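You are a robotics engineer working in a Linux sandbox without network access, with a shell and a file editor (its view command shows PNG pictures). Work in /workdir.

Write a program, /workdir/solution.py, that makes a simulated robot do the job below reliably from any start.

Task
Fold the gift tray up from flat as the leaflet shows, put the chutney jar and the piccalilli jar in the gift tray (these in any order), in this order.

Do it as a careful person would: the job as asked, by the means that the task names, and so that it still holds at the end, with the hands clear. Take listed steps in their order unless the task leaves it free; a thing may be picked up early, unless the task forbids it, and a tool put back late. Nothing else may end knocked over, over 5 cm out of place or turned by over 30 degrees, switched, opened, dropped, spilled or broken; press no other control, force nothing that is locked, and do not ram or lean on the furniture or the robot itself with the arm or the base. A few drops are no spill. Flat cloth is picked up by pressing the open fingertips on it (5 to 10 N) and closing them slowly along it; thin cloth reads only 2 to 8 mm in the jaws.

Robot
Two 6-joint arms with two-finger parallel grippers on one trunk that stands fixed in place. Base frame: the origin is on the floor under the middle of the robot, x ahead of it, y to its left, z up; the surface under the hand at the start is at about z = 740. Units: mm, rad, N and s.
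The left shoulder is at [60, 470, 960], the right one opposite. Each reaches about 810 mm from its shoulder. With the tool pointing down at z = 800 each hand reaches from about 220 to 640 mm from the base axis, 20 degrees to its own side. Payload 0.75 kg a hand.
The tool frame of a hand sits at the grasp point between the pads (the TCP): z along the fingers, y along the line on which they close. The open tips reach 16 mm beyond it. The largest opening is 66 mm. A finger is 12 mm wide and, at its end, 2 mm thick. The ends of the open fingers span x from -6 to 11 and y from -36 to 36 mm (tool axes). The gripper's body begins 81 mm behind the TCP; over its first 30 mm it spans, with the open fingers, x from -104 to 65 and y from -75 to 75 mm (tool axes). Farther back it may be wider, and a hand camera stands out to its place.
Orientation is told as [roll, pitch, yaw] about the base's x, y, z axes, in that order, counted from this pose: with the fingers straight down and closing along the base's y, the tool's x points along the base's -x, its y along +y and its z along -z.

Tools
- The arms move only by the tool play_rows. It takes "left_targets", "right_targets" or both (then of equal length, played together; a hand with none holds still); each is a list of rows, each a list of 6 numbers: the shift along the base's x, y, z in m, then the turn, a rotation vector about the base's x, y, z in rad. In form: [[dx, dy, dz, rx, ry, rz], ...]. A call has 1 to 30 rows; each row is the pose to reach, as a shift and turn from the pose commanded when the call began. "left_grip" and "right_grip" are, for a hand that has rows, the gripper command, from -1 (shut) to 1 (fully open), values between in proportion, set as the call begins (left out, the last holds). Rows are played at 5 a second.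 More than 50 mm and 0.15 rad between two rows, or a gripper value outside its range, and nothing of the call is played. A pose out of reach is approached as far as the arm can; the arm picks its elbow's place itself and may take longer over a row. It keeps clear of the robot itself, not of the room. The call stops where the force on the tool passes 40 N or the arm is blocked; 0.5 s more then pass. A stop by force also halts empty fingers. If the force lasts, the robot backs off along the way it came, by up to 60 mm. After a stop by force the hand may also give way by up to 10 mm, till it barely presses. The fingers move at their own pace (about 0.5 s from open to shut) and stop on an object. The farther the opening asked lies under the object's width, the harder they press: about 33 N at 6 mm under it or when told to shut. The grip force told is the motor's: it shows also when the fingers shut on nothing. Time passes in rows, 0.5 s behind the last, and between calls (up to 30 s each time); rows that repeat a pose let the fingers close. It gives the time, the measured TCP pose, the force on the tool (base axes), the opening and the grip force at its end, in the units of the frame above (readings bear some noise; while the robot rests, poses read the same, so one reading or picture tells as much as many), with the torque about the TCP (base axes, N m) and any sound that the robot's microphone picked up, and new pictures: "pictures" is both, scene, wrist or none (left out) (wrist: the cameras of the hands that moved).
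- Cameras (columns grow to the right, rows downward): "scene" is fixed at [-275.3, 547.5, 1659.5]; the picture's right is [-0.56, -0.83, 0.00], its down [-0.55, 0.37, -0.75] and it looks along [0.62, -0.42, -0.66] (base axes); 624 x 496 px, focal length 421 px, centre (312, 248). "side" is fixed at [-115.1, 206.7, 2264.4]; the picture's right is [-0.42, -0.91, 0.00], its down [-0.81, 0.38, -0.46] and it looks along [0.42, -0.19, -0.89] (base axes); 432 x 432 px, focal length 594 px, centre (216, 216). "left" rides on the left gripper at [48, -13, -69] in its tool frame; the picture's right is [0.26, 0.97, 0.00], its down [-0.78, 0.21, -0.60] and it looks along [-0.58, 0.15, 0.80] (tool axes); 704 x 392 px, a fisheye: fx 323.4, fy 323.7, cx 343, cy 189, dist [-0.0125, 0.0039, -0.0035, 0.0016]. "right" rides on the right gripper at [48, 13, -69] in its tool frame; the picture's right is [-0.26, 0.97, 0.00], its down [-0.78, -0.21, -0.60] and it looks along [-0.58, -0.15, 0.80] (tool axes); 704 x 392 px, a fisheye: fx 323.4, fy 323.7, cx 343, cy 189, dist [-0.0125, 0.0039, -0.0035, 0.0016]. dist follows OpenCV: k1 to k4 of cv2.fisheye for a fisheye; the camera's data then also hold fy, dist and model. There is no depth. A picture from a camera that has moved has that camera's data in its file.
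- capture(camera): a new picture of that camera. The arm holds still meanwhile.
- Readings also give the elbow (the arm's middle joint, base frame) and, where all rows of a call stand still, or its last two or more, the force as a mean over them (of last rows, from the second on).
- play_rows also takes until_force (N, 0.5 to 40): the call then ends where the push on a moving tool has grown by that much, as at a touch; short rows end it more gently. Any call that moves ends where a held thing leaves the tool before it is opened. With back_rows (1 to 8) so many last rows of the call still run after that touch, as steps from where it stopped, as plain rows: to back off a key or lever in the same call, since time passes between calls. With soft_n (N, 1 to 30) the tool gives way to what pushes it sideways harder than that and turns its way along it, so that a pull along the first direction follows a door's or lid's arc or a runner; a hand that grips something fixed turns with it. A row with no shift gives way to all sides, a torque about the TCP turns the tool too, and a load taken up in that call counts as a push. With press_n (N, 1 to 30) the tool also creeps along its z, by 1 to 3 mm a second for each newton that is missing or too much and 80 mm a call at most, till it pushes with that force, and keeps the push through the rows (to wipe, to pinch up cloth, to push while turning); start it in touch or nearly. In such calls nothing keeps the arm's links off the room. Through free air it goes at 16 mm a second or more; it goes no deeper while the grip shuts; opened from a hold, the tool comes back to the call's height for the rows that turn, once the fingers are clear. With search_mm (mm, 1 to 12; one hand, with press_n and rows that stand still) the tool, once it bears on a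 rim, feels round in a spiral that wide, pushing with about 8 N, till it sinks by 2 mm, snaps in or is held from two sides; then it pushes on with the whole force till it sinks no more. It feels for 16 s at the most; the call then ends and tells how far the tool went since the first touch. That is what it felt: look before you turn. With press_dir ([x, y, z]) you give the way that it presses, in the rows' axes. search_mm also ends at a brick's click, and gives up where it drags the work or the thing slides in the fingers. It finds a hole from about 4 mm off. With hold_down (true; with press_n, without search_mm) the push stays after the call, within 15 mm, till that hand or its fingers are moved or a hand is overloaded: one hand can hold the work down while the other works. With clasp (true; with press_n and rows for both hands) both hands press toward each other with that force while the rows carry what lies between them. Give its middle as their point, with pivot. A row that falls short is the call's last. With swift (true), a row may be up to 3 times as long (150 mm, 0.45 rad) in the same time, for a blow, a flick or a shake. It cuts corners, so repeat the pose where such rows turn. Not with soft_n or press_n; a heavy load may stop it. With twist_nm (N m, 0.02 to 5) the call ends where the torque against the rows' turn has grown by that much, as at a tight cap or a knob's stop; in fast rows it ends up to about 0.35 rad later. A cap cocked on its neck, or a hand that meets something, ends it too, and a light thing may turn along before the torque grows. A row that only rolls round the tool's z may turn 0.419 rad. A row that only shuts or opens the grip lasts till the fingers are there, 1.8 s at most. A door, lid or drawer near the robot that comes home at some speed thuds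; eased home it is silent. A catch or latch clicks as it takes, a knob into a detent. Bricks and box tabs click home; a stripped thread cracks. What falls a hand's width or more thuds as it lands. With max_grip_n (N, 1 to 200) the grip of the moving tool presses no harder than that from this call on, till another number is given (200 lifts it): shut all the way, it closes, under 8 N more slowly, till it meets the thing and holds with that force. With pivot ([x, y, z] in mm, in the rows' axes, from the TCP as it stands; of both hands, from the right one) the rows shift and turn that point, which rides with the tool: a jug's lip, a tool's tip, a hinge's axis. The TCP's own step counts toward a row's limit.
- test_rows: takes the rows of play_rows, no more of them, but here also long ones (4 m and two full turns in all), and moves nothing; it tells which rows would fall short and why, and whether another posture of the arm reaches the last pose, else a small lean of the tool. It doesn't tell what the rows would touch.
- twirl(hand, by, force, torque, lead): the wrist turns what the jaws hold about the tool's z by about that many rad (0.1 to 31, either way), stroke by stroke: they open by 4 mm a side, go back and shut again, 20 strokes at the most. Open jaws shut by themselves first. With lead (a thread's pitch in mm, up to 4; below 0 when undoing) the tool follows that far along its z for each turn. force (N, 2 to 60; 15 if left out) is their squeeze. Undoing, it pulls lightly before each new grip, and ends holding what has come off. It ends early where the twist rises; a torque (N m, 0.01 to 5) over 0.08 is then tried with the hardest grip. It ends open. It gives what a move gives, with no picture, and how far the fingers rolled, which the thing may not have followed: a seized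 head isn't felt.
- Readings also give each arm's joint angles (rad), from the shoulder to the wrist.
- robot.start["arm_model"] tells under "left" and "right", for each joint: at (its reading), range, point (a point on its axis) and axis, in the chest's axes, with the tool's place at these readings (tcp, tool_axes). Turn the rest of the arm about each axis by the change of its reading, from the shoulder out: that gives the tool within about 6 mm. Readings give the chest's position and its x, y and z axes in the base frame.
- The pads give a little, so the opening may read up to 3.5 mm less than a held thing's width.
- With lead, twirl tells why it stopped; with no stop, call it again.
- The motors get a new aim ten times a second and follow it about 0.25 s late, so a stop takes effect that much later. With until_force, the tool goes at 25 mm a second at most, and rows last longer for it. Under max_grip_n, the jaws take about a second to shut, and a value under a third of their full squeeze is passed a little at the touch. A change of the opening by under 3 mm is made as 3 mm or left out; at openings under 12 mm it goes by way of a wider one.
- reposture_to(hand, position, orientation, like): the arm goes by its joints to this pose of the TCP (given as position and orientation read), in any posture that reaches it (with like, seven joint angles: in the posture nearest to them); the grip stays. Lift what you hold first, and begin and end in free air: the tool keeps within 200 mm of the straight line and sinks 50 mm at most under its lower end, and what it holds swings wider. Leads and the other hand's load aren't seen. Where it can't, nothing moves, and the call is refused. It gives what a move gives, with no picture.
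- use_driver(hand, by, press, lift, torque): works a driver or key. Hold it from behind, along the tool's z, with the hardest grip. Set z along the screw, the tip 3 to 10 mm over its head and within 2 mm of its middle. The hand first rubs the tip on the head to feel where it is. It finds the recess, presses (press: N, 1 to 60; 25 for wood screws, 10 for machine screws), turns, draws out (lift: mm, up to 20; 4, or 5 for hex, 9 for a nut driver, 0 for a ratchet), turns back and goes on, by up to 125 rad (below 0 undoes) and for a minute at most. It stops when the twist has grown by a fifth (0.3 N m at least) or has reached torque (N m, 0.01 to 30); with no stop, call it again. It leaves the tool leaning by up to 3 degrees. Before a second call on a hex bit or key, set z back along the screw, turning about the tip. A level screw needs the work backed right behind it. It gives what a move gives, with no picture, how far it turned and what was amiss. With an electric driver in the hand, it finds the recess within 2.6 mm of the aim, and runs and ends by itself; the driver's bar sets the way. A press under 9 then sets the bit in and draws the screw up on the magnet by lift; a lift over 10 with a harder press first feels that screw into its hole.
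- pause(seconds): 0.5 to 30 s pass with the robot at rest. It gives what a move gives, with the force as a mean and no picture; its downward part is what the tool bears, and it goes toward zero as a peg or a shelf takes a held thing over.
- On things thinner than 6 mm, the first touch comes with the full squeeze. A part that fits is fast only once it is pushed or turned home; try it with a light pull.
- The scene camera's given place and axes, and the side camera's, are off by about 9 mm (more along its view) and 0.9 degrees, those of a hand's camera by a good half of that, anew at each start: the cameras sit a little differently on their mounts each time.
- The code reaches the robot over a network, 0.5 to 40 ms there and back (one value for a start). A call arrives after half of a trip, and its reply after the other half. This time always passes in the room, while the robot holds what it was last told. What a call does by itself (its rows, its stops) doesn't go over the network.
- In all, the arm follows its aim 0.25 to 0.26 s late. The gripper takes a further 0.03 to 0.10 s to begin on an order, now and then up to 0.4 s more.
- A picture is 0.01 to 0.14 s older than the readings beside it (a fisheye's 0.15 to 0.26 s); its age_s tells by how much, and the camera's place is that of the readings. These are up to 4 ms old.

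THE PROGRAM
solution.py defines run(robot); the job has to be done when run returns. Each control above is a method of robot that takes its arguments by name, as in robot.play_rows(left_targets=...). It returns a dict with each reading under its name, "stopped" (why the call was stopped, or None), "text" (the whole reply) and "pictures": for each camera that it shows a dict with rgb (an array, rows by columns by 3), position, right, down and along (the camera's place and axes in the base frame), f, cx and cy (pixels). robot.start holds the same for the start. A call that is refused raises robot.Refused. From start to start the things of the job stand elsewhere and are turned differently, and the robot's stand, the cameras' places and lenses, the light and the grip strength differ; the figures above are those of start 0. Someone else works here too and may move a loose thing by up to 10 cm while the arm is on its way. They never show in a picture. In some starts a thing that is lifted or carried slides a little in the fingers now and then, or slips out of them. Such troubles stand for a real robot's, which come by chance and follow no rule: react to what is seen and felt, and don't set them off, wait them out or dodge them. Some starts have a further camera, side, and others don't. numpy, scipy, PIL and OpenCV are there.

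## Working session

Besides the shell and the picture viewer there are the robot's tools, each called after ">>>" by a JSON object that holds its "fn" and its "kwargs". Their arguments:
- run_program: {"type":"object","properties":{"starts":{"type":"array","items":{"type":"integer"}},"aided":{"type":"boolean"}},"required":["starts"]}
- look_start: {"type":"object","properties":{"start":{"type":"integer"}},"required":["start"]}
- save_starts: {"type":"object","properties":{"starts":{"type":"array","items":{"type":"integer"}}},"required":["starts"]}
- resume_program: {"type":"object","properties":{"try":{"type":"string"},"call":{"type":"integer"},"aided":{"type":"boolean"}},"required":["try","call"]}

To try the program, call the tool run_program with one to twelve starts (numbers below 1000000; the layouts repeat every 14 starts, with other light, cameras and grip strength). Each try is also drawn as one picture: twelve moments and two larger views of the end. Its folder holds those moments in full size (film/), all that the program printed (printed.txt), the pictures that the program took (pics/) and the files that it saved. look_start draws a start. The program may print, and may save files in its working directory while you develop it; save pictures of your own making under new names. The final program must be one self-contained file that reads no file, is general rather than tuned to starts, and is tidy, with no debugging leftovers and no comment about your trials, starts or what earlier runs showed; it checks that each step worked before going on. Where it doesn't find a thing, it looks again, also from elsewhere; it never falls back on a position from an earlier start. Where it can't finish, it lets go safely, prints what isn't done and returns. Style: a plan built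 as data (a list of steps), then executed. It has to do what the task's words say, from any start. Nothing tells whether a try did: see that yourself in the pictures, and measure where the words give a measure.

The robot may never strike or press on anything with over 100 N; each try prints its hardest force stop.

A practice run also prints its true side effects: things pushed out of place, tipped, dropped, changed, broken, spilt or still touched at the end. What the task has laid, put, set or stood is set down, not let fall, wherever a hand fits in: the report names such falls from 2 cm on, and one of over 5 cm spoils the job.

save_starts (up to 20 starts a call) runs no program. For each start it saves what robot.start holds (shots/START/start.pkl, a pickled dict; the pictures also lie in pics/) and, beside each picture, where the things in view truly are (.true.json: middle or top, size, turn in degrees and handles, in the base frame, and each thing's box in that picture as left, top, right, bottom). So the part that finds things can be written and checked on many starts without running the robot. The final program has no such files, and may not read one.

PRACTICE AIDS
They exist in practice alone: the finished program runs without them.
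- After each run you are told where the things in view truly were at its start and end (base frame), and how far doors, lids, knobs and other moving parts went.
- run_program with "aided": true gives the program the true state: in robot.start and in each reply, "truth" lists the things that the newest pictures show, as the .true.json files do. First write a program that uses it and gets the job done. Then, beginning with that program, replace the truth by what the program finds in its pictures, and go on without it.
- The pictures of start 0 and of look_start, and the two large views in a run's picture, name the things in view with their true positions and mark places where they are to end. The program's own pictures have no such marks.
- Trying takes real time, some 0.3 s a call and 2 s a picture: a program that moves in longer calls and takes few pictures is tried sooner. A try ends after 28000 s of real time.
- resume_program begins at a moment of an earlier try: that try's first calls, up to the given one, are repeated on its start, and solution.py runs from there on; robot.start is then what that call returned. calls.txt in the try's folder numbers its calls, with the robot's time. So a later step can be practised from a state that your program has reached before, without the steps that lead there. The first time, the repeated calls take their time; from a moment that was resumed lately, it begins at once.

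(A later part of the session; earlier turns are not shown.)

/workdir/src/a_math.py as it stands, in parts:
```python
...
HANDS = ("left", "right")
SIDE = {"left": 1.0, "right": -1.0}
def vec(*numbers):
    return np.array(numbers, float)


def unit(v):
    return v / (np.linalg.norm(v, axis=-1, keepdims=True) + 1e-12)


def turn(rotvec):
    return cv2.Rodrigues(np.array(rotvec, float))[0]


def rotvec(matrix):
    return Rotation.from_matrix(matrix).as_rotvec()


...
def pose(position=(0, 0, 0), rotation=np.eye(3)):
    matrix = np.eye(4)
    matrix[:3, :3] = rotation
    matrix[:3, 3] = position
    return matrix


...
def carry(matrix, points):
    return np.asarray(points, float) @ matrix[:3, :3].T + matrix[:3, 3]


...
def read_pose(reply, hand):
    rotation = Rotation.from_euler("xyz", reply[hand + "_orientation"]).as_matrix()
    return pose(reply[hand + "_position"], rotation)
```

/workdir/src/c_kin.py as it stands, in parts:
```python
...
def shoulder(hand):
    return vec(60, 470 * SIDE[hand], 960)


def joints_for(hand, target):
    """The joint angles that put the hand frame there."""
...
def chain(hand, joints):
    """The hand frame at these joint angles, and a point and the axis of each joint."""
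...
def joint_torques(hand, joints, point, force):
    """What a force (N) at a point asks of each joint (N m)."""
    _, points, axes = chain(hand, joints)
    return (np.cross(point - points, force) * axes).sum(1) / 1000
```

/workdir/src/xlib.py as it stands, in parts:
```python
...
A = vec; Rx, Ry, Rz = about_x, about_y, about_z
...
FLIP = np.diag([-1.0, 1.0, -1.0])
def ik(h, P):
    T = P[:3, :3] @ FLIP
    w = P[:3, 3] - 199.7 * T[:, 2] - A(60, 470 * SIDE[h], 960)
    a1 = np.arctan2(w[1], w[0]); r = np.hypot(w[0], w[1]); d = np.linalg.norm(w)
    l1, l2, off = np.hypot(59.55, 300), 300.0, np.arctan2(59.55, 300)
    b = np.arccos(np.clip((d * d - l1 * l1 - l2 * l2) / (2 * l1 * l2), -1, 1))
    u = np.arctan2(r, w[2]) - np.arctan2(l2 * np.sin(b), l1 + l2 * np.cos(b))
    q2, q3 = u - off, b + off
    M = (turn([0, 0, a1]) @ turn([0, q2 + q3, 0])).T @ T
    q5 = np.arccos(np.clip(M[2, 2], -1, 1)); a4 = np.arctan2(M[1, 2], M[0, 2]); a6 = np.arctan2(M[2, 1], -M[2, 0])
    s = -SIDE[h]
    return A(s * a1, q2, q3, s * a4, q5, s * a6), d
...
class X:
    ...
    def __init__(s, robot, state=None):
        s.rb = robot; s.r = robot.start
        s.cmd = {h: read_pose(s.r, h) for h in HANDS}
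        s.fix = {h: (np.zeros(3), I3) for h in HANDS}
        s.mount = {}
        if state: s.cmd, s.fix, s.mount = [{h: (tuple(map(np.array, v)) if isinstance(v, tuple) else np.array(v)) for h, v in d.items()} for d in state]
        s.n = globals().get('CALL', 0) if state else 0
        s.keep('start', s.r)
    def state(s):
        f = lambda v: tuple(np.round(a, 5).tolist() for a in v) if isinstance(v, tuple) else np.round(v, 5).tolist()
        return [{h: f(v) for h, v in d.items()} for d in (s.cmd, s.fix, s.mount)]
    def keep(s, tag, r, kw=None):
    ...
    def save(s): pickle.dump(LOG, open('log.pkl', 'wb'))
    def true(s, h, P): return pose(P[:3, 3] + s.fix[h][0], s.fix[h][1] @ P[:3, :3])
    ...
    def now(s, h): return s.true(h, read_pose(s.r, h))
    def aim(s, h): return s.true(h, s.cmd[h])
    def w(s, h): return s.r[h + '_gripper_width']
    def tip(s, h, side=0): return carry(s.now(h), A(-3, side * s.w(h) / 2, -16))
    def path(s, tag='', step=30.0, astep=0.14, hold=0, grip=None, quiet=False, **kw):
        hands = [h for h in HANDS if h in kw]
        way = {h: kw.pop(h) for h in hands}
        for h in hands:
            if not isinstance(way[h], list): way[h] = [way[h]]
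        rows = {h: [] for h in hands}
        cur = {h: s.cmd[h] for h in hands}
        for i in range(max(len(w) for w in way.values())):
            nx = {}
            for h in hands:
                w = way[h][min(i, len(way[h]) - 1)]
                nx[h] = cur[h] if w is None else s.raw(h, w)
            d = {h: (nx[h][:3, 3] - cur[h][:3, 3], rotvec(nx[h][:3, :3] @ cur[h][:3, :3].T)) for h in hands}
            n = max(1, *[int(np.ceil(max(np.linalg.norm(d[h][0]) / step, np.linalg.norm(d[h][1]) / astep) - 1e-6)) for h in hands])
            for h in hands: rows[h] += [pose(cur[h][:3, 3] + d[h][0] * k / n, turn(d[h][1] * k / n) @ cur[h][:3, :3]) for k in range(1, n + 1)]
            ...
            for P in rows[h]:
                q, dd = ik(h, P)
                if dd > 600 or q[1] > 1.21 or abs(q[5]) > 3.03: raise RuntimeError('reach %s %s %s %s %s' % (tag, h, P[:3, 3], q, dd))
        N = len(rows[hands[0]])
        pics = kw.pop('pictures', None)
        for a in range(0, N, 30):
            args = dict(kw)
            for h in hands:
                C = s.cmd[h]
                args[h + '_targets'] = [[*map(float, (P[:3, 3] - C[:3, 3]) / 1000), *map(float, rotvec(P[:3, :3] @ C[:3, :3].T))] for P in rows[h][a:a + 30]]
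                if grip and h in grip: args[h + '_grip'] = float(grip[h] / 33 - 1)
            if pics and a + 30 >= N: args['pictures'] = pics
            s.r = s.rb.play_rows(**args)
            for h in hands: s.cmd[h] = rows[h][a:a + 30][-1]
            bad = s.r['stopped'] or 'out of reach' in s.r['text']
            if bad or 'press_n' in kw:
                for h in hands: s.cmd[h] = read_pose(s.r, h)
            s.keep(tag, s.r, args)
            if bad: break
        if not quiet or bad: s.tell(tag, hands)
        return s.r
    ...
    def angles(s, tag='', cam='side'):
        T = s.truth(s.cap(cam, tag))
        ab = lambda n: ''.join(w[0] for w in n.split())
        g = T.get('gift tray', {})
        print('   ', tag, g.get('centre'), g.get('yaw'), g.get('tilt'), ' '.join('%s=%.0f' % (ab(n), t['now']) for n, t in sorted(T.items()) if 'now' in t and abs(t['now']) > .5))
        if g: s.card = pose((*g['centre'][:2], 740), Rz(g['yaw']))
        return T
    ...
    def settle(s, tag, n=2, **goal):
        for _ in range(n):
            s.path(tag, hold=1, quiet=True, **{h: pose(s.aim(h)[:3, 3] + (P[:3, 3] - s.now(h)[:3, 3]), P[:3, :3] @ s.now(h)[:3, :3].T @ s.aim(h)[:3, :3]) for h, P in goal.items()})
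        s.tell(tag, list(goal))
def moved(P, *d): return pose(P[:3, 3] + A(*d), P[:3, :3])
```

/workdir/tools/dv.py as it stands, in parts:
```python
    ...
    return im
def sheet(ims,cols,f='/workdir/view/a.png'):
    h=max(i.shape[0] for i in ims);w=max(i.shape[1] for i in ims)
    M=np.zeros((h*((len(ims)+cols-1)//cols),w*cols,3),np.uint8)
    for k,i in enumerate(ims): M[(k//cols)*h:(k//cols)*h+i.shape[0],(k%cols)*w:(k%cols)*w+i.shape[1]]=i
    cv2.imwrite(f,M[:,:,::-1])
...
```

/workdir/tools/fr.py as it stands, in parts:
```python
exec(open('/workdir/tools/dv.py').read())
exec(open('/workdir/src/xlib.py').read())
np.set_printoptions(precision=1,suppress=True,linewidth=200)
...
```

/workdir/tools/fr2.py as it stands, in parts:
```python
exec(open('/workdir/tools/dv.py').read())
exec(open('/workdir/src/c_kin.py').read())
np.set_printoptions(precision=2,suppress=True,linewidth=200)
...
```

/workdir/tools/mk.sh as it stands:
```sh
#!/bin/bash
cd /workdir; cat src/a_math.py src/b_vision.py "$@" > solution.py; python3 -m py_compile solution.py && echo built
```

>>> {"fn": "run_program", "kwargs": {"starts": [0,3,6,11], "aided": true}}

```text
start 0: the program ran to its end; ended at 66 s after 43 calls; force stops 0; side effects: none; picture: runs/010_start0/film.png
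truly, at the start (base frame, mm): gift tray middle [451.0, -65.0, 741.0], turned 98.0 degrees; chutney jar middle [680.0, 243.0, 762.0], turned 179.0 degrees; gift tray inside top [447.0, -65.0, 742.0], turned 98.0 degrees; piccalilli jar middle [333.0, -403.0, 762.0], turned -117.0 degrees; gift tray left back ear middle [385.0, -182.0, 741.0], turned to 0.0 degrees (shut 90.0, open 0.0); gift tray back wall middle [370.0, -76.0, 741.0], turned to -0.0 degrees (shut 90.0, open 0.0); gift tray left outer wall middle [466.0, -176.0, 741.0], turned to 0.0 degrees (shut 90.0, open 0.0); gift tray left wall top middle [469.0, -204.0, 741.0], turned to -0.0 degrees (shut 90.0, open 0.0); gift tray left inner wall middle [473.0, -232.0, 741.0], turned to -0.0 degrees (shut 90.0, open 0.0); gift tray right back ear middle [357.0, 32.0, 741.0], turned to -0.0 degrees (shut 90.0, open 0.0); gift tray left front ear middle [545.0, -161.0, 741.0], turned to -0.0 degrees (shut 90.0, open 0.0); gift tray front wall middle [532.0, -54.0, 741.0], turned to -0.0 degrees (shut 90.0, open 0.0); gift tray right outer wall middle [436.0, 46.0, 741.0], turned to 0.0 degrees (shut 90.0, open 0.0); gift tray right wall top middle [433.0, 74.0, 741.0], turned to -0.0 degrees (shut 90.0, open 0.0); gift tray right inner wall middle [429.0, 102.0, 741.0], turned to -0.0 degrees (shut 90.0, open 0.0)
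truly, at the end (base frame, mm): gift tray middle [451.0, -65.0, 741.0], turned 98.0 degrees; chutney jar middle [680.0, 243.0, 762.0], turned 179.0 degrees; gift tray inside top [447.0, -65.0, 742.0], turned 98.0 degrees; piccalilli jar middle [333.0, -403.0, 762.0], turned -117.0 degrees; gift tray left back ear middle [385.0, -182.0, 741.0], turned to 0.0 degrees (shut 90.0, open 0.0); gift tray left outer wall middle [466.0, -176.0, 741.0], turned to 0.0 degrees (shut 90.0, open 0.0); gift tray left wall top middle [469.0, -204.0, 741.0], turned to -0.0 degrees (shut 90.0, open 0.0); gift tray left inner wall middle [473.0, -232.0, 741.0], turned to -0.0 degrees (shut 90.0, open 0.0); gift tray right inner wall middle [429.0, 102.0, 741.0], turned to -0.0 degrees (shut 90.0, open 0.0); gift tray right wall top middle [433.0, 74.0, 741.0], turned to -0.0 degrees (shut 90.0, open 0.0); gift tray back wall middle [370.0, -76.0, 741.0], turned to -0.0 degrees (shut 90.0, open 0.0); gift tray right outer wall middle [436.0, 46.0, 741.0], turned to 0.0 degrees (shut 90.0, open 0.0); gift tray left front ear middle [545.0, -161.0, 741.0], turned to -0.0 degrees (shut 90.0, open 0.0); gift tray right back ear middle [357.0, 32.0, 741.0], turned to -0.0 degrees (shut 90.0, open 0.0); gift tray right front ear middle [517.0, 53.0, 741.0], turned to -0.0 degrees (shut 90.0, open 0.0); gift tray front wall middle [532.0, -54.0, 741.0], turned to -0.0 degrees (shut 90.0, open 0.0)
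truly, parts that move: gift tray left back ear turns from 90 (shut) to 0 (open) degrees: 0 at the start, 0 to 0 on the way, 0 at the end; gift tray back wall turns from 90 (shut) to 0 (open) degrees: -0 at the start, -0 to -0 on the way, -0 at the end; gift tray left outer wall turns from 90 (shut) to 0 (open) degrees: 0 at the start, 0 to 0 on the way, 0 at the end; gift tray left wall top turns from 90 (shut) to 0 (open) degrees: -0 at the start, -0 to -0 on the way, -0 at the end; gift tray left inner wall turns from 90 (shut) to 0 (open) degrees: -0 at the start, -0 to -0 on the way, -0 at the end; gift tray right back ear turns from 90 (shut) to 0 (open) degrees: -0 at the start, -0 to -0 on the way, -0 at the end; gift tray left front ear turns from 90 (shut) to 0 (open) degrees: -0 at the start, -0 to -0 on the way, -0 at the end; gift tray front wall turns from 90 (shut) to 0 (open) degrees: -0 at the start, -0 to -0 on the way, -0 at the end

start 3: the program ran to its end; ended at 70 s after 43 calls; force stops 0; side effects: none; picture: runs/010_start3/film.png
truly, at the start (base frame, mm): gift tray middle [434.0, 49.0, 741.0], turned 111.0 degrees; chutney jar middle [289.0, 323.0, 762.0], turned 83.0 degrees; gift tray inside top [430.0, 48.0, 742.0], turned 111.0 degrees; piccalilli jar middle [427.0, -315.0, 762.0], turned -78.0 degrees; gift tray left back ear middle [397.0, -80.0, 741.0], turned to 0.0 degrees (shut 90.0, open 0.0); gift tray right back ear middle [320.0, 121.0, 741.0], turned to -0.0 degrees (shut 90.0, open 0.0); gift tray back wall middle [357.0, 20.0, 741.0], turned to -0.0 degrees (shut 90.0, open 0.0); gift tray right outer wall middle [394.0, 154.0, 741.0], turned to 0.0 degrees (shut 90.0, open 0.0); gift tray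 right wall top middle [384.0, 180.0, 741.0], turned to -0.0 degrees (shut 90.0, open 0.0); gift tray left wall top middle [484.0, -82.0, 741.0], turned to -0.0 degrees (shut 90.0, open 0.0); gift tray left outer wall middle [473.0, -56.0, 741.0], turned to 0.0 degrees (shut 90.0, open 0.0); gift tray right inner wall middle [374.0, 206.0, 741.0], turned to -0.0 degrees (shut 90.0, open 0.0); gift tray left inner wall middle [493.0, -108.0, 741.0], turned to -0.0 degrees (shut 90.0, open 0.0); gift tray right front ear middle [471.0, 178.0, 741.0], turned to -0.0 degrees (shut 90.0, open 0.0); gift tray front wall middle [510.0, 78.0, 741.0], turned to -0.0 degrees (shut 90.0, open 0.0); gift tray left front ear middle [547.0, -23.0, 741.0], turned to -0.0 degrees (shut 90.0, open 0.0)
truly, at the end (base frame, mm): gift tray middle [434.0, 49.0, 741.0], turned 111.0 degrees; chutney jar middle [289.0, 323.0, 762.0], turned 83.0 degrees; gift tray inside top [430.0, 48.0, 742.0], turned 111.0 degrees; piccalilli jar middle [427.0, -315.0, 762.0], turned -78.0 degrees; gift tray right wall top middle [384.0, 180.0, 741.0], turned to -0.0 degrees (shut 90.0, open 0.0); gift tray right outer wall middle [394.0, 154.0, 741.0], turned to 0.0 degrees (shut 90.0, open 0.0); gift tray right inner wall middle [374.0, 206.0, 741.0], turned to -0.0 degrees (shut 90.0, open 0.0); gift tray right back ear middle [320.0, 121.0, 741.0], turned to -0.0 degrees (shut 90.0, open 0.0); gift tray right front ear middle [471.0, 178.0, 741.0], turned to -0.0 degrees (shut 90.0, open 0.0); gift tray left back ear middle [397.0, -80.0, 741.0], turned to 0.0 degrees (shut 90.0, open 0.0); gift tray back wall middle [357.0, 20.0, 741.0], turned to -0.0 degrees (shut 90.0, open 0.0); gift tray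 front wall middle [510.0, 78.0, 741.0], turned to -0.0 degrees (shut 90.0, open 0.0); gift tray left inner wall middle [493.0, -108.0, 741.0], turned to -0.0 degrees (shut 90.0, open 0.0); gift tray left wall top middle [484.0, -82.0, 741.0], turned to -0.0 degrees (shut 90.0, open 0.0); gift tray left outer wall middle [473.0, -56.0, 741.0], turned to 0.0 degrees (shut 90.0, open 0.0); gift tray left front ear middle [547.0, -23.0, 741.0], turned to -0.0 degrees (shut 90.0, open 0.0)
truly, parts that move: gift tray left back ear turns from 90 (shut) to 0 (open) degrees: 0 at the start, 0 to 0 on the way, 0 at the end; gift tray right back ear turns from 90 (shut) to 0 (open) degrees: -0 at the start, -0 to -0 on the way, -0 at the end; gift tray back wall turns from 90 (shut) to 0 (open) degrees: -0 at the start, -0 to -0 on the way, -0 at the end; gift tray right outer wall turns from 90 (shut) to 0 (open) degrees: 0 at the start, 0 to 0 on the way, 0 at the end; gift tray right wall top turns from 90 (shut) to 0 (open) degrees: -0 at the start, -0 to -0 on the way, -0 at the end; gift tray left wall top turns from 90 (shut) to 0 (open) degrees: -0 at the start, -0 to -0 on the way, -0 at the end; gift tray left outer wall turns from 90 (shut) to 0 (open) degrees: 0 at the start, 0 to 0 on the way, 0 at the end; gift tray right inner wall turns from 90 (shut) to 0 (open) degrees: -0 at the start, -0 to -0 on the way, -0 at the end

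start 6: the program ran to its end; ended at 70 s after 43 calls; force stops 0; side effects: none; picture: runs/010_start6/film.png
truly, at the start (base frame, mm): gift tray middle [372.0, -61.0, 741.0], turned -24.0 degrees; chutney jar middle [451.0, 257.0, 762.0], turned -40.0 degrees; gift tray inside top [374.0, -58.0, 742.0], turned -24.0 degrees; piccalilli jar middle [547.0, -341.0, 762.0], turned 119.0 degrees; gift tray left back ear middle [306.0, 56.0, 741.0], turned to 0.0 degrees (shut 90.0, open 0.0); gift tray back wall middle [405.0, 14.0, 741.0], turned to -0.0 degrees (shut 90.0, open 0.0); gift tray left outer wall middle [270.0, -16.0, 741.0], turned to 0.0 degrees (shut 90.0, open 0.0); gift tray left wall top middle [244.0, -5.0, 741.0], turned to -0.0 degrees (shut 90.0, open 0.0); gift tray left inner wall middle [218.0, 6.0, 741.0], turned to -0.0 degrees (shut 90.0, open 0.0); gift tray right back ear middle [503.0, -31.0, 741.0], turned to -0.0 degrees (shut 90.0, open 0.0); gift tray left front ear middle [241.0, -92.0, 741.0], turned to -0.0 degrees (shut 90.0, open 0.0); gift tray front wall middle [339.0, -137.0, 741.0], turned to -0.0 degrees (shut 90.0, open 0.0); gift tray right outer wall middle [475.0, -106.0, 741.0], turned to 0.0 degrees (shut 90.0, open 0.0); gift tray right wall top middle [501.0, -118.0, 741.0], turned to -0.0 degrees (shut 90.0, open 0.0); gift tray right front ear middle [439.0, -178.0, 741.0], turned to -0.0 degrees (shut 90.0, open 0.0); gift tray right inner wall middle [526.0, -129.0, 741.0], turned to -0.0 degrees (shut 90.0, open 0.0)
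truly, at the end (base frame, mm): gift tray middle [372.0, -61.0, 741.0], turned -24.0 degrees; chutney jar middle [451.0, 257.0, 762.0], turned -40.0 degrees; gift tray inside top [374.0, -58.0, 742.0], turned -24.0 degrees; piccalilli jar middle [547.0, -341.0, 762.0], turned 119.0 degrees; gift tray right front ear middle [439.0, -178.0, 741.0], turned to -0.0 degrees (shut 90.0, open 0.0); gift tray front wall middle [339.0, -137.0, 741.0], turned to -0.0 degrees (shut 90.0, open 0.0); gift tray right outer wall middle [475.0, -106.0, 741.0], turned to 0.0 degrees (shut 90.0, open 0.0); gift tray left back ear middle [306.0, 56.0, 741.0], turned to 0.0 degrees (shut 90.0, open 0.0); gift tray right wall top middle [501.0, -118.0, 741.0], turned to -0.0 degrees (shut 90.0, open 0.0); gift tray right inner wall middle [526.0, -129.0, 741.0], turned to -0.0 degrees (shut 90.0, open 0.0); gift tray back wall middle [405.0, 14.0, 741.0], turned to -0.0 degrees (shut 90.0, open 0.0); gift tray left front ear middle [241.0, -92.0, 741.0], turned to -0.0 degrees (shut 90.0, open 0.0); gift tray right back ear middle [503.0, -31.0, 741.0], turned to -0.0 degrees (shut 90.0, open 0.0); gift tray left outer wall middle [270.0, -16.0, 741.0], turned to 0.0 degrees (shut 90.0, open 0.0); gift tray left wall top middle [244.0, -5.0, 741.0], turned to -0.0 degrees (shut 90.0, open 0.0); gift tray left inner wall middle [218.0, 6.0, 741.0], turned to -0.0 degrees (shut 90.0, open 0.0)
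truly, parts that move: gift tray left back ear turns from 90 (shut) to 0 (open) degrees: 0 at the start, 0 to 0 on the way, 0 at the end; gift tray back wall turns from 90 (shut) to 0 (open) degrees: -0 at the start, -0 to -0 on the way, -0 at the end; gift tray left outer wall turns from 90 (shut) to 0 (open) degrees: 0 at the start, 0 to 0 on the way, 0 at the end; gift tray left wall top turns from 90 (shut) to 0 (open) degrees: -0 at the start, -0 to -0 on the way, -0 at the end; gift tray left inner wall turns from 90 (shut) to 0 (open) degrees: -0 at the start, -0 to -0 on the way, -0 at the end; gift tray right back ear turns from 90 (shut) to 0 (open) degrees: -0 at the start, -0 to -0 on the way, -0 at the end; gift tray left front ear turns from 90 (shut) to 0 (open) degrees: -0 at the start, -0 to -0 on the way, -0 at the end; gift tray front wall turns from 90 (shut) to 0 (open) degrees: -0 at the start, -0 to -0 on the way, -0 at the end

start 11: the program ran to its end; ended at 64 s after 43 calls; force stops 0; side effects: none; picture: runs/010_start11/film.png
truly, at the start (base frame, mm): gift tray middle [401.0, -32.0, 741.0], turned 16.0 degrees; chutney jar middle [456.0, 213.0, 762.0], turned 161.0 degrees; gift tray inside top [400.0, -28.0, 742.0], turned 16.0 degrees; piccalilli jar middle [236.0, -280.0, 762.0], turned -87.0 degrees; gift tray front wall middle [424.0, -111.0, 741.0], turned to -0.0 degrees (shut 90.0, open 0.0); gift tray left front ear middle [320.0, -139.0, 741.0], turned to -0.0 degrees (shut 90.0, open 0.0); gift tray right front ear middle [527.0, -79.0, 741.0], turned to -0.0 degrees (shut 90.0, open 0.0); gift tray left outer wall middle [294.0, -63.0, 741.0], turned to 0.0 degrees (shut 90.0, open 0.0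); gift tray left back ear middle [276.0, 16.0, 741.0], turned to 0.0 degrees (shut 90.0, open 0.0); gift tray left wall top middle [267.0, -71.0, 741.0], turned to -0.0 degrees (shut 90.0, open 0.0); gift tray back wall middle [379.0, 47.0, 741.0], turned to -0.0 degrees (shut 90.0, open 0.0); gift tray left inner wall middle [240.0, -78.0, 741.0], turned to -0.0 degrees (shut 90.0, open 0.0); gift tray right outer wall middle [509.0, -1.0, 741.0], turned to 0.0 degrees (shut 90.0, open 0.0); gift tray right wall top middle [536.0, 7.0, 741.0], turned to -0.0 degrees (shut 90.0, open 0.0); gift tray right inner wall middle [563.0, 15.0, 741.0], turned to -0.0 degrees (shut 90.0, open 0.0); gift tray right back ear middle [483.0, 76.0, 741.0], turned to -0.0 degrees (shut 90.0, open 0.0)
truly, at the end (base frame, mm): gift tray middle [401.0, -32.0, 741.0], turned 16.0 degrees; chutney jar middle [456.0, 213.0, 762.0], turned 161.0 degrees; gift tray inside top [400.0, -28.0, 742.0], turned 16.0 degrees; piccalilli jar middle [236.0, -280.0, 762.0], turned -87.0 degrees; gift tray left front ear middle [320.0, -139.0, 741.0], turned to -0.0 degrees (shut 90.0, open 0.0); gift tray front wall middle [424.0, -111.0, 741.0], turned to -0.0 degrees (shut 90.0, open 0.0); gift tray back wall middle [379.0, 47.0, 741.0], turned to -0.0 degrees (shut 90.0, open 0.0); gift tray right back ear middle [483.0, 76.0, 741.0], turned to -0.0 degrees (shut 90.0, open 0.0); gift tray left outer wall middle [294.0, -63.0, 741.0], turned to 0.0 degrees (shut 90.0, open 0.0); gift tray left wall top middle [267.0, -71.0, 741.0], turned to -0.0 degrees (shut 90.0, open 0.0); gift tray right front ear middle [527.0, -79.0, 741.0], turned to -0.0 degrees (shut 90.0, open 0.0); gift tray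 left inner wall middle [240.0, -78.0, 741.0], turned to -0.0 degrees (shut 90.0, open 0.0); gift tray left back ear middle [276.0, 16.0, 741.0], turned to 0.0 degrees (shut 90.0, open 0.0); gift tray right outer wall middle [509.0, -1.0, 741.0], turned to 0.0 degrees (shut 90.0, open 0.0); gift tray right wall top middle [536.0, 7.0, 741.0], turned to -0.0 degrees (shut 90.0, open 0.0); gift tray right inner wall middle [563.0, 15.0, 741.0], turned to -0.0 degrees (shut 90.0, open 0.0)
truly, parts that move: gift tray front wall turns from 90 (shut) to 0 (open) degrees: -0 at the start, -0 to -0 on the way, -0 at the end; gift tray left front ear turns from 90 (shut) to 0 (open) degrees: -0 at the start, -0 to -0 on the way, -0 at the end; gift tray right front ear turns from 90 (shut) to 0 (open) degrees: -0 at the start, -0 to -0 on the way, -0 at the end; gift tray left outer wall turns from 90 (shut) to 0 (open) degrees: 0 at the start, 0 to 0 on the way, 0 at the end; gift tray left back ear turns from 90 (shut) to 0 (open) degrees: 0 at the start, 0 to 0 on the way, 0 at the end; gift tray left wall top turns from 90 (shut) to 0 (open) degrees: -0 at the start, -0 to -0 on the way, -0 at the end; gift tray back wall turns from 90 (shut) to 0 (open) degrees: -0 at the start, -0 to -0 on the way, -0 at the end; gift tray left inner wall turns from 90 (shut) to 0 (open) degrees: -0 at the start, -0 to -0 on the way, -0 at the end
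```

```bash
cd /workdir; ls -la --time-style=full-iso runs/01*/log.pkl; tail -qn1 runs/01*/calls.txt
```

```text
-rw-r--r-- 1 agent agent 3432627 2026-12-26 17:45:21.827456372 +0000 runs/010_start0/log.pkl
-rw-r--r-- 1 agent agent 3432336 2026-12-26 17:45:18.374918064 +0000 runs/010_start11/log.pkl
-rw-r--r-- 1 agent agent 3436310 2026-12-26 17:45:25.667440709 +0000 runs/010_start3/log.pkl
-rw-r--r-- 1 agent agent 3435452 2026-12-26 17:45:19.947321937 +0000 runs/010_start6/log.pkl
43 66.2 s play_rows
43 64.0 s play_rows
43 70.3 s play_rows
43 70.2 s play_rows
```

```bash
cd /workdir && cat > tools/fr3.py <<'EOF'
exec(open('/workdir/tools/dv.py').read())
exec(open('/workdir/src/c_kin.py').read())
import matplotlib; matplotlib.use('Agg'); import matplotlib.pyplot as plt
np.set_printoptions(precision=1,suppress=True,linewidth=200)
fig,ax=plt.subplots(4,6,figsize=(20,11))
for i,d in enumerate(sorted(glob.glob('/workdir/runs/010_*'))):
    L=pickle.load(open(d+'/log.pkl','rb'))
    for h,c in zip(HANDS,'rb'):
        D=[];E=[];last=None
        for l in L:
            r=l['r']
            C=np.array(l['state'][0][h]); H=read_pose(r,h); qc=joints_for(h,C); qr=joints_for(h,H)
            if last is not None: D.append(qc-last);E.append(qr-qc)
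            last=qr
        D=np.array(D)*1000;E=np.array(E)*1000
        for j in range(6): ax[i,j].plot(np.clip(D[:,j],-100,100),E[:,j],c+'.'); ax[i,j].grid(True); ax[i,j].set_title(d[-7:]+' j%d'%j)
plt.tight_layout(); plt.savefig('view/a.png',dpi=80)
EOF
python3 tools/fr3.py
```

```text
Traceback (most recent call last):
  File "/workdir/tools/fr3.py", line 3, in <module>
    import matplotlib; matplotlib.use('Agg'); import matplotlib.pyplot as plt
    ^^^^^^^^^^^^^^^^^
ModuleNotFoundError: No module named 'matplotlib'
```

```bash
cd /workdir && cat > tools/plot.py <<'EOF'
def scatter(series, w=260, h=200, xl=None, yl=None, title='', line=False):
    im=np.full((h,w,3),255,np.uint8)
    X=np.concatenate([s[0] for s in series]);Y=np.concatenate([s[1] for s in series])
    xl=xl or (X.min(),X.max()+1e-9); yl=yl or (Y.min(),Y.max()+1e-9)
    f=lambda x,y:(int(10+(x-xl[0])/(xl[1]-xl[0])*(w-20)),int(h-10-(y-yl[0])/(yl[1]-yl[0])*(h-30)))
    cv2.line(im,f(xl[0],0),f(xl[1],0),(170,170,170));cv2.line(im,f(0,yl[0]),f(0,yl[1]),(170,170,170))
    for s,c in zip(series,[(220,0,0),(0,0,220),(0,150,0),(200,120,0),(0,0,0),(180,0,180)]*5):
        P=[f(x,y) for x,y in zip(*s)]
        for p in P: cv2.circle(im,p,2,c,-1)
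        if line: cv2.polylines(im,[np.array(P,np.int32)],False,c)
    cv2.putText(im,'%s x%.0f..%.0f y%.0f..%.0f'%(title,*xl,*yl),(2,12),0,0.38,(0,0,0),1,cv2.LINE_AA)
    return im
EOF
cat > tools/fr3.py <<'EOF'
exec(open('/workdir/tools/dv.py').read());exec(open('/workdir/tools/plot.py').read())
exec(open('/workdir/src/c_kin.py').read())
ims=[]
for i,d in enumerate(sorted(glob.glob('/workdir/runs/010_*'))):
    L=pickle.load(open(d+'/log.pkl','rb')); S=[]
    for h,c in zip(HANDS,'rb'):
        D=[];E=[];last=None
        for l in L:
            r=l['r']
            C=np.array(l['state'][0][h]); H=read_pose(r,h); qc=joints_for(h,C); qr=joints_for(h,H)
            if last is not None: D.append(qc-last);E.append(qr-qc)
            last=qr
        S.append((np.array(D)*1000,np.array(E)*1000))
    for j in range(6): ims.append(scatter([(np.clip(D[:,j],-100,100),E[:,j]) for D,E in S],xl=(-100,100),yl=(-50,50),title=d[-2:]+' j%d'%j))
sheet(ims,6)
EOF
python3 tools/fr3.py
```

```text
(no output)
```

View /workdir/view/a.png

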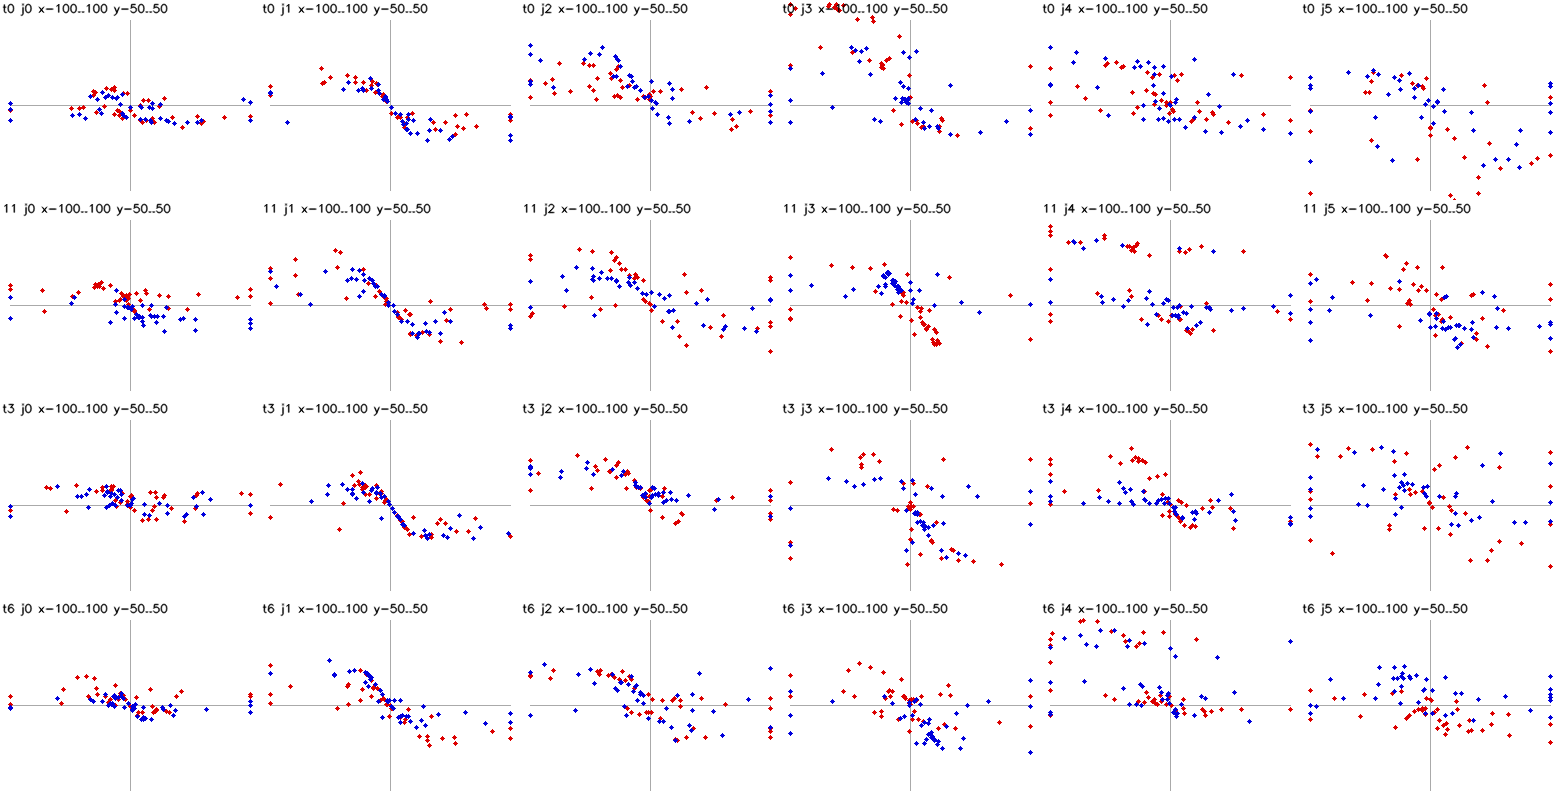

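```bash
cd /workdir && cat > tools/fr4.py <<'EOF'
exec(open('/workdir/tools/dv.py').read());exec(open('/workdir/tools/plot.py').read())
exec(open('/workdir/src/c_kin.py').read())
np.set_printoptions(precision=2,suppress=True,linewidth=200)
for i,d in enumerate(sorted(glob.glob('/workdir/runs/010_*'))[:2]):
    L=pickle.load(open(d+'/log.pkl','rb'))
    for h in HANDS:
        print(d,h)
        for b in range(6):
            ls=L[2+7*b:9+7*b]
            E=[];Q=[];EP=[];ER=[]
            for l in ls:
                C=np.array(l['state'][0][h]); H=read_pose(l['r'],h); qc=joints_for(h,C); qr=joints_for(h,H); E.append(qr-qc);Q.append(qr);EP.append(H[:3,3]-C[:3,3]);ER.append(rotvec(H[:3,:3]@C[:3,:3].T))
            q=np.mean(Q,0); P,_,_=chain(h,q)
            print(q,(np.mean(E,0)*1000).round(),(np.std(E,0)*1000).round(),np.mean(EP,0).round(),np.std(EP,0).round(),np.degrees(np.mean(ER,0)).round(1),joint_torques(h,q,P[:3,3],vec(0,0,-10)))
EOF
python3 tools/fr4.py
```

```text
/workdir/runs/010_start0 left
[-0.57  0.36  1.92 -0.61  0.56 -0.41] [ -6.  -2.   4.  52.   4. -54.] [ 3. 11.  9.  6.  5.  6.] [-3.  3. -3.] [3. 1. 6.] [1.6 0.5 0.3] [0.   4.62 3.01 0.46 0.37 0.  ]
[-0.54  0.39  1.87 -0.79  0.75  0.05] [ -5.  -2.   8.  26.  -6. -31.] [ 3. 13.  7.  5.  3.  5.] [-3.  3. -3.] [2. 1. 5.] [1.2 0.4 0.4] [ 0.    4.54  2.86  0.76 -0.07  0.  ]
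[-0.56  0.33  1.87 -0.33  0.75  0.99] [ 5.  1. 17. -9. -5.  9.] [ 4. 10.  7.  3.  3.  3.] [-3.  4. -5.] [2. 1. 3.] [0.1 0.7 0.2] [0.   4.38 2.84 0.35 0.31 0.  ]
[-0.55  0.24  2.1  -0.68  0.69  1.57] [  6.   1.  13. -13.   2.  13.] [3. 8. 8. 3. 4. 5.] [-3.  3. -3.] [2. 2. 3.] [-0.1  0.7  0.2] [ 0.    3.87  2.57  0.58 -0.03  0.  ]
[-0.72  0.25  1.91  0.01  0.99 -1.18] [ -8.   3.   1.  23.  20. -17.] [ 3. 12.  8.  1.  3.  3.] [-3.  4. -2.] [1. 2. 3.] [ 1.7  0.3 -0.2] [ 0.    3.8   2.49 -0.02 -0.01  0.  ]
[-0.7   0.35  1.85 -0.24  0.53 -1.08] [ -8.   6.   1.  57.  19. -60.] [ 3. 12.  8.  3.  3.  2.] [-4.  4. -6.] [2. 1. 4.] [2.  0.8 0.4] [0.   4.84 3.24 0.2  0.76 0.  ]
/workdir/runs/010_start0 right
[ 0.52  0.21  2.14  0.92  0.6  -1.62] [ -7.  -2.  -5. -12.  27.  14.] [3. 8. 7. 6. 4. 6.] [-2. -1.  2.] [2. 1. 3.] [0.2 1.1 0.3] [ 0.    4.02  2.81 -0.64 -0.09  0.  ]
[ 0.58  0.43  1.76  0.64  0.63 -1.16] [ -8.   1.   7.  17.  21. -14.] [1. 9. 9. 5. 3. 5.] [-4. -3. -3.] [1. 1. 2.] [0.1 1.5 0.2] [ 0.    5.01  3.22 -0.58  0.37  0.  ]
[0.77 0.3  1.93 0.16 0.66 1.07] [  4.  -1.  12. -11.  -1.  14.] [ 2. 12.  8.  2.  3.  3.] [-3. -3. -3.] [2. 1. 3.] [-0.7  0.2 -0.2] [ 0.    4.34  2.87 -0.16  0.48  0.  ]
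[0.58 0.45 1.68 0.03 1.   0.79] [  1. -13.  27.   3. -12.   6.] [ 2. 10.  7.  1.  3.  4.] [-5. -2. -1.] [1. 1. 3.] [ 0.1  0.2 -0.4] [ 0.    4.43  2.6  -0.04  0.04  0.  ]
[ 0.65  0.21  2.06  0.06  0.56 -0.09] [ -9.   3.   5.  32.   7. -32.] [2. 8. 6. 2. 4. 4.] [-3. -2. -3.] [2. 1. 3.] [0.1 1.2 0.1] [ 0.    4.11  2.91 -0.05  0.61  0.  ]
[0.61 0.34 1.86 0.28 0.63 0.89] [  1.  -7.  21.   0. -10.  -1.] [ 3. 10.  8.  3.  3.  4.] [-4. -3. -2.] [2. 1. 5.] [-0.2  0.1 -0. ] [ 0.    4.61  3.05 -0.27  0.55  0.  ]
/workdir/runs/010_start11 left
[-0.57  0.5   1.55 -0.25  1.05  1.26] [  7.  16. -15. -12.  37.   7.] [ 3. 14.  8.  2.  5.  3.] [-2.  2. -3.] [1. 1. 4.] [ 0.4  2.1 -0.1] [0.   4.73 2.78 0.38 0.06 0.  ]
[-0.72  0.3   1.94 -0.44  0.76  1.23] [  9.   3.  -4. -10.  36.  10.] [2. 9. 7. 3. 4. 3.] [-3.  3. -0.] [1. 2. 2.] [ 0.4  1.9 -0.3] [0.   4.18 2.72 0.46 0.17 0.  ]
[-0.38  0.47  1.84 -1.13  0.86  1.97] [  6.   4.  -4.  22.  33. -20.] [ 3. 11.  5.  4.  3.  5.] [-5.  2. -1.] [2. 1. 5.] [ 0.   1.7 -1. ] [ 0.    4.62  2.72  1.01 -0.62  0.  ]
[-0.61  0.5   1.6  -0.02  0.96  0.01] [  8.  -5.  19. -22.   1.  23.] [ 3. 14.  8.  1.  6.  4.] [-5.  4. -3.] [2. 1. 6.] [-0.3  1.3 -0.2] [0.   4.71 2.76 0.03 0.17 0.  ]
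[-0.57  0.42  1.73 -0.26  0.76 -0.78] [  1.  -4.  22.  -1. -12.  -0.] [ 3. 11.  7.  2.  4.  3.] [-4.  3. -4.] [1. 1. 4.] [0.2 0.3 0.3] [0.   4.77 3.   0.3  0.42 0.  ]
[-0.65  0.25  2.03 -0.17  0.54 -1.16] [-2. -8. 21.  6. -9. -7.] [2. 8. 6. 2. 2. 2.] [-4.  3. -2.] [2. 1. 3.] [0.3 0.1 0.1] [0.   4.24 2.91 0.13 0.6  0.  ]
/workdir/runs/010_start11 right
[0.7  0.21 1.97 0.   0.82 0.04] [-5. -8. 11. 11. -0. -9.] [ 3. 10.  6.  1.  3.  3.] [-2. -2.  0.] [2. 1. 4.] [ 0.3  0.4 -0.1] [ 0.    3.93  2.71 -0.    0.26  0.  ]
[ 0.3   0.42  2.    1.35  0.79 -0.58] [ 3. -7. 12.  4. -9.  9.] [ 3. 11.  7.  4.  3.  4.] [-2. -1. -0.] [2. 1. 5.] [-0.2  0.5 -0.7] [ 0.    4.44  2.68 -0.92 -0.86  0.  ]
[ 0.47  0.28  2.06  0.83  0.74 -1.72] [-11.  15. -11.   6.  35.  -5.] [3. 6. 5. 5. 2. 6.] [-1. -1. -2.] [2. 1. 2.] [0.4 1.8 0.4] [ 0.    3.99  2.59 -0.72 -0.23  0.  ]
[0.78 0.43 1.72 0.01 0.75 0.02] [ -4.  -1.  10.  15.  -1. -15.] [ 4. 12.  7.  2.  3.  3.] [-2. -2. -2.] [2. 1. 4.] [0.1 0.7 0.1] [ 0.    4.78  2.99 -0.01  0.48  0.  ]
[ 0.8   0.42  1.68 -0.01  0.86  0.11] [ -5.   4.   9.  10.  -2. -11.] [ 3. 12.  6.  2.  3.  3.] [-2. -3. -5.] [1. 2. 6.] [-0.2  0.7  0. ] [0.   4.69 2.93 0.02 0.34 0.  ]
[ 0.66  0.35  1.76  0.03  0.99 -0.14] [ -8.   6.   5.  18.   3. -20.] [3. 6. 7. 1. 3. 4.] [-2. -2. -4.] [2. 2. 3.] [0.2 1.1 0.1] [ 0.    4.25  2.65 -0.04  0.08  0.  ]
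```

```bash
cd /workdir && cat > tools/fr5.py <<'EOF'
exec(open('/workdir/tools/dv.py').read());exec(open('/workdir/tools/plot.py').read())
exec(open('/workdir/src/c_kin.py').read())
from scipy.optimize import least_squares
np.set_printoptions(precision=1,suppress=True,linewidth=200)
for i,d in enumerate(sorted(glob.glob('/workdir/runs/010_*'))):
    L=pickle.load(open(d+'/log.pkl','rb'))
    for h in HANDS:
        data=[]
        for k in range(2,len(L)):
            l=L[k]
            C=np.array(l['state'][0][h]); H=read_pose(l['r'],h); C0=np.array(L[k-1]['state'][0][h])
            _,pts,ax=chain(h,joints_for(h,C)); J=np.cross(ax,C[:3,3]-pts).T
            rad=unit((C[:3,3]-shoulder(h))*vec(1,1,0))
            data.append((joints_for(h,C)-joints_for(h,C0),J,H[:3,3]-C[:3,3],rad,l['tag']))
        def res(p):
            e=np.zeros(6);out=[]
            for dq,J,err,rad,tag in data:
                e=np.clip(e-dq*p[9],-np.abs(p[:6])/1000,np.abs(p[:6])/1000)
                out.append((J@e+p[6]*rad+p[7]*np.cross(vec(0,0,1),rad)+vec(0,0,p[8])-err)*(1 if tag=='jig' else 0.3))
            return np.ravel(out)
        r=least_squares(res,vec(5,15,9,4,4,1,-4,0,-3,1))
        R=res(r.x).reshape(-1,3); R0=res(vec(4,14,8,3,3,0,-4,0,-2.5,0.9)).reshape(-1,3)
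        print(d[-2:],h,r.x,R.std(0),np.abs(R).max(0),'| common',np.sqrt((R0**2).mean(0)),'base',(R0[::7]/.3).mean(0),(R0[::7]/.3).std(0))
EOF
python3 tools/fr5.py
```

```text
t0 left [ 2.8 11.5  8.4  2.8  6.2  1.6 -4.   0.5 -2.9  1.3] [0.6 0.7 1.5] [1.5 1.5 2.8] | common [0.9 0.8 2.4] base [-0.5 -0.4 -0.4] [1.  1.4 3.8]
t0 right [   1.9   11.7    8.6    1.     3.4 2824.3   -4.6    0.5   -2.8    1. ] [0.7 0.5 1.2] [1.9 1.6 3.4] | common [1.1 0.8 1.9] base [ 0.4  0.5 -1.6] [1.6 1.7 5.1]
11 left [ 2.5 12.6  7.7  1.2  4.1 21.4 -4.9 -0.2 -2.2  1. ] [0.7 0.8 1.2] [2.2 1.7 2.3] | common [1.3 1.  1.5] base [ 1.8 -0.8  0.4] [1.4 1.6 2.5]
11 right [ 3.2 10.9  6.7  2.7  2.2 25.9 -2.5 -0.  -1.8  1.2] [0.6 0.8 1.4] [1.6 1.7 3.4] | common [1.4 1.2 2.3] base [-1.  -0.3 -0.8] [0.2 0.9 2. ]
t3 left [  1.7  11.3   7.   -0.    1.2 -20.5  -4.1  -0.3  -1.6   1. ] [0.7 0.6 1.9] [2.7 1.5 6.7] | common [0.9 1.  2.5] base [-0.3  0.2 -4.9] [1.1 1.6 5.1]
t3 right [    2.7    11.1     5.8     3.6     3.3 -2190.1    -3.4     0.4    -1.1     1. ] [0.6 0.4 1.3] [1.6 1.2 6.4] | common [0.9 0.7 2.2] base [-0.2 -0.6 -3. ] [0.9 0.7 2.6]
t6 left [ 3.4 12.1  8.   2.3  3.2  0.7 -2.8 -0.5  0.4  1.1] [0.5 0.4 1.2] [1.6 1.  3. ] | common [0.8 1.2 3.2] base [-0.6  1.2 -2.8] [0.4 0.8 1.8]
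t6 right [ 2.8 10.9  5.7  0.   1.1 58.5 -4.4 -1.8 -4.3  0.7] [0.6 0.5 2. ] [2.  1.2 7.6] | common [1.2 1.6 2.9] base [-0.8  1.6  0.5] [2.2 1.9 4.4]
```

```bash
cd /workdir
python3 - <<'EOF'
s=open('/workdir/src/xlib.py').read()
s=s.replace('''def ik(h, P):''','''SLACK = A(2.7, 11.5, 7, 2, 3, 0) / 1000
def ik(h, P):''')
s=s.replace('''        s.mount = {}
        if state: s.cmd, s.fix, s.mount = [''','''        s.mount = {}
        s.want = dict(s.cmd); s.lag = {h: np.zeros(6) for h in HANDS}; s.droop = {h: A(-4, 0, -2.5) for h in HANDS}
        if state: s.cmd, s.fix, s.mount, s.want, s.lag, s.droop = [''')
s=s.replace("for d in (s.cmd, s.fix, s.mount)]","for d in (s.cmd, s.fix, s.mount, s.want, s.lag, s.droop)]")
s=s.replace("def aim(s, h): return s.true(h, s.cmd[h])","""def aim(s, h): return s.true(h, s.want[h])
    def lead(s, h, P):
        q = joints_for(h, P)
        s.lag[h] = np.clip(s.lag[h] + 5 * (q - joints_for(h, s.want[h])), -SLACK, SLACK); s.want[h] = P
        _, pts, ax = chain(h, q)
        return moved(P, *(s.lag[h] @ np.cross(ax, P[:3, 3] - pts) - turn([0, 0, q[0]]) @ s.droop[h]))
    def learn(s, h, gain=1.0):
        s.droop[h] = s.droop[h] + gain * turn([0, 0, joints_for(h, s.want[h])[0]]).T @ (read_pose(s.r, h)[:3, 3] - s.want[h][:3, 3])""")
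s=s.replace("cur = {h: s.cmd[h] for h in hands}","cur = {h: s.want[h] for h in hands}")
s=s.replace("""                C = s.cmd[h]
""","""                C = s.cmd[h]; rows[h][a:a + 30] = [s.lead(h, P) for P in rows[h][a:a + 30]]
""")
s=s.replace("for h in hands: s.cmd[h] = read_pose(s.r, h)\n","for h in hands: s.cmd[h] = s.want[h] = read_pose(s.r, h); s.lag[h] = np.zeros(6)\n")
s=s.replace("""            s.path(tag, hold=1, quiet=True, **{h: pose(s.aim(h)[:3, 3] + (P[:3, 3] - s.now(h)[:3, 3]), P[:3, :3] @ s.now(h)[:3, :3].T @ s.aim(h)[:3, :3]) for h, P in goal.items()})""","""            for h in goal: s.learn(h, 0.7)
            s.path(tag, quiet=True, **goal)""")
s=s.replace("step=30.0, astep","step=30.0, astep")
open('/workdir/src/xlib.py','w').write(s)
EOF
sed -i 's#src/b_vision.py "#src/b_vision.py src/c_kin.py "#' tools/mk.sh; cat tools/mk.sh
cat > exp/e6.py <<'EOF'
def run(robot):
    x = X(robot)
    rng = np.random.default_rng(int(robot.start['left_position'][0]))
    try:
        x.path('up', left=pose((400, 200, 950), Rz(-50)), right=pose((400, -200, 950), Rz(50)), hold=1, pictures='wrist')
        x.angles(); C = x.card[:3, 3]
        for base in range(16):
            B = {}
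            for h in HANDS:
                s = SIDE[h]
                while True:
                    roll = rng.choice([0, 0, 90, -90]); tilt = rng.choice([0, 20, 40, 55])
                    H = Rz(-s * rng.uniform(40, 100)) @ Ry(-tilt) @ Rz(roll)
                    P = pose((C[0] + rng.uniform(-70, 50), C[1] + s * rng.uniform(95, 170), rng.uniform(820, 850)), H)
                    q, d = ik(h, P)
                    look = P[:3, 3] + H @ A(-48, 0, 69); way = H @ A(.58, 0, -.8)
                    body = carry(P, [(a, b, c) for a in (-65, 110) for b in (-75, 75) for c in (81, 135)])
                    if d < 580 and q[1] < 1.15 and abs(q[5]) < 2.2 and q[4] > 0.4 and abs(q[3]) < 1.6 and unit(C - look) @ way > 0.7 and (s * (body[:, 1] - C[1])).min() > 15 and body[:, 2].min() > 800: break
                B[h] = P
            x.path('base', **{h: [moved(B[h], 0, 0, 15), B[h]] for h in HANDS}, hold=1, pictures='wrist')
    finally:
        x.save()
EOF
tools/mk.sh src/xlib.py exp/e6.py
```

```text
#!/bin/bash
cd /workdir; cat src/a_math.py src/b_vision.py src/c_kin.py "$@" > solution.py; python3 -m py_compile solution.py && echo built
built
```

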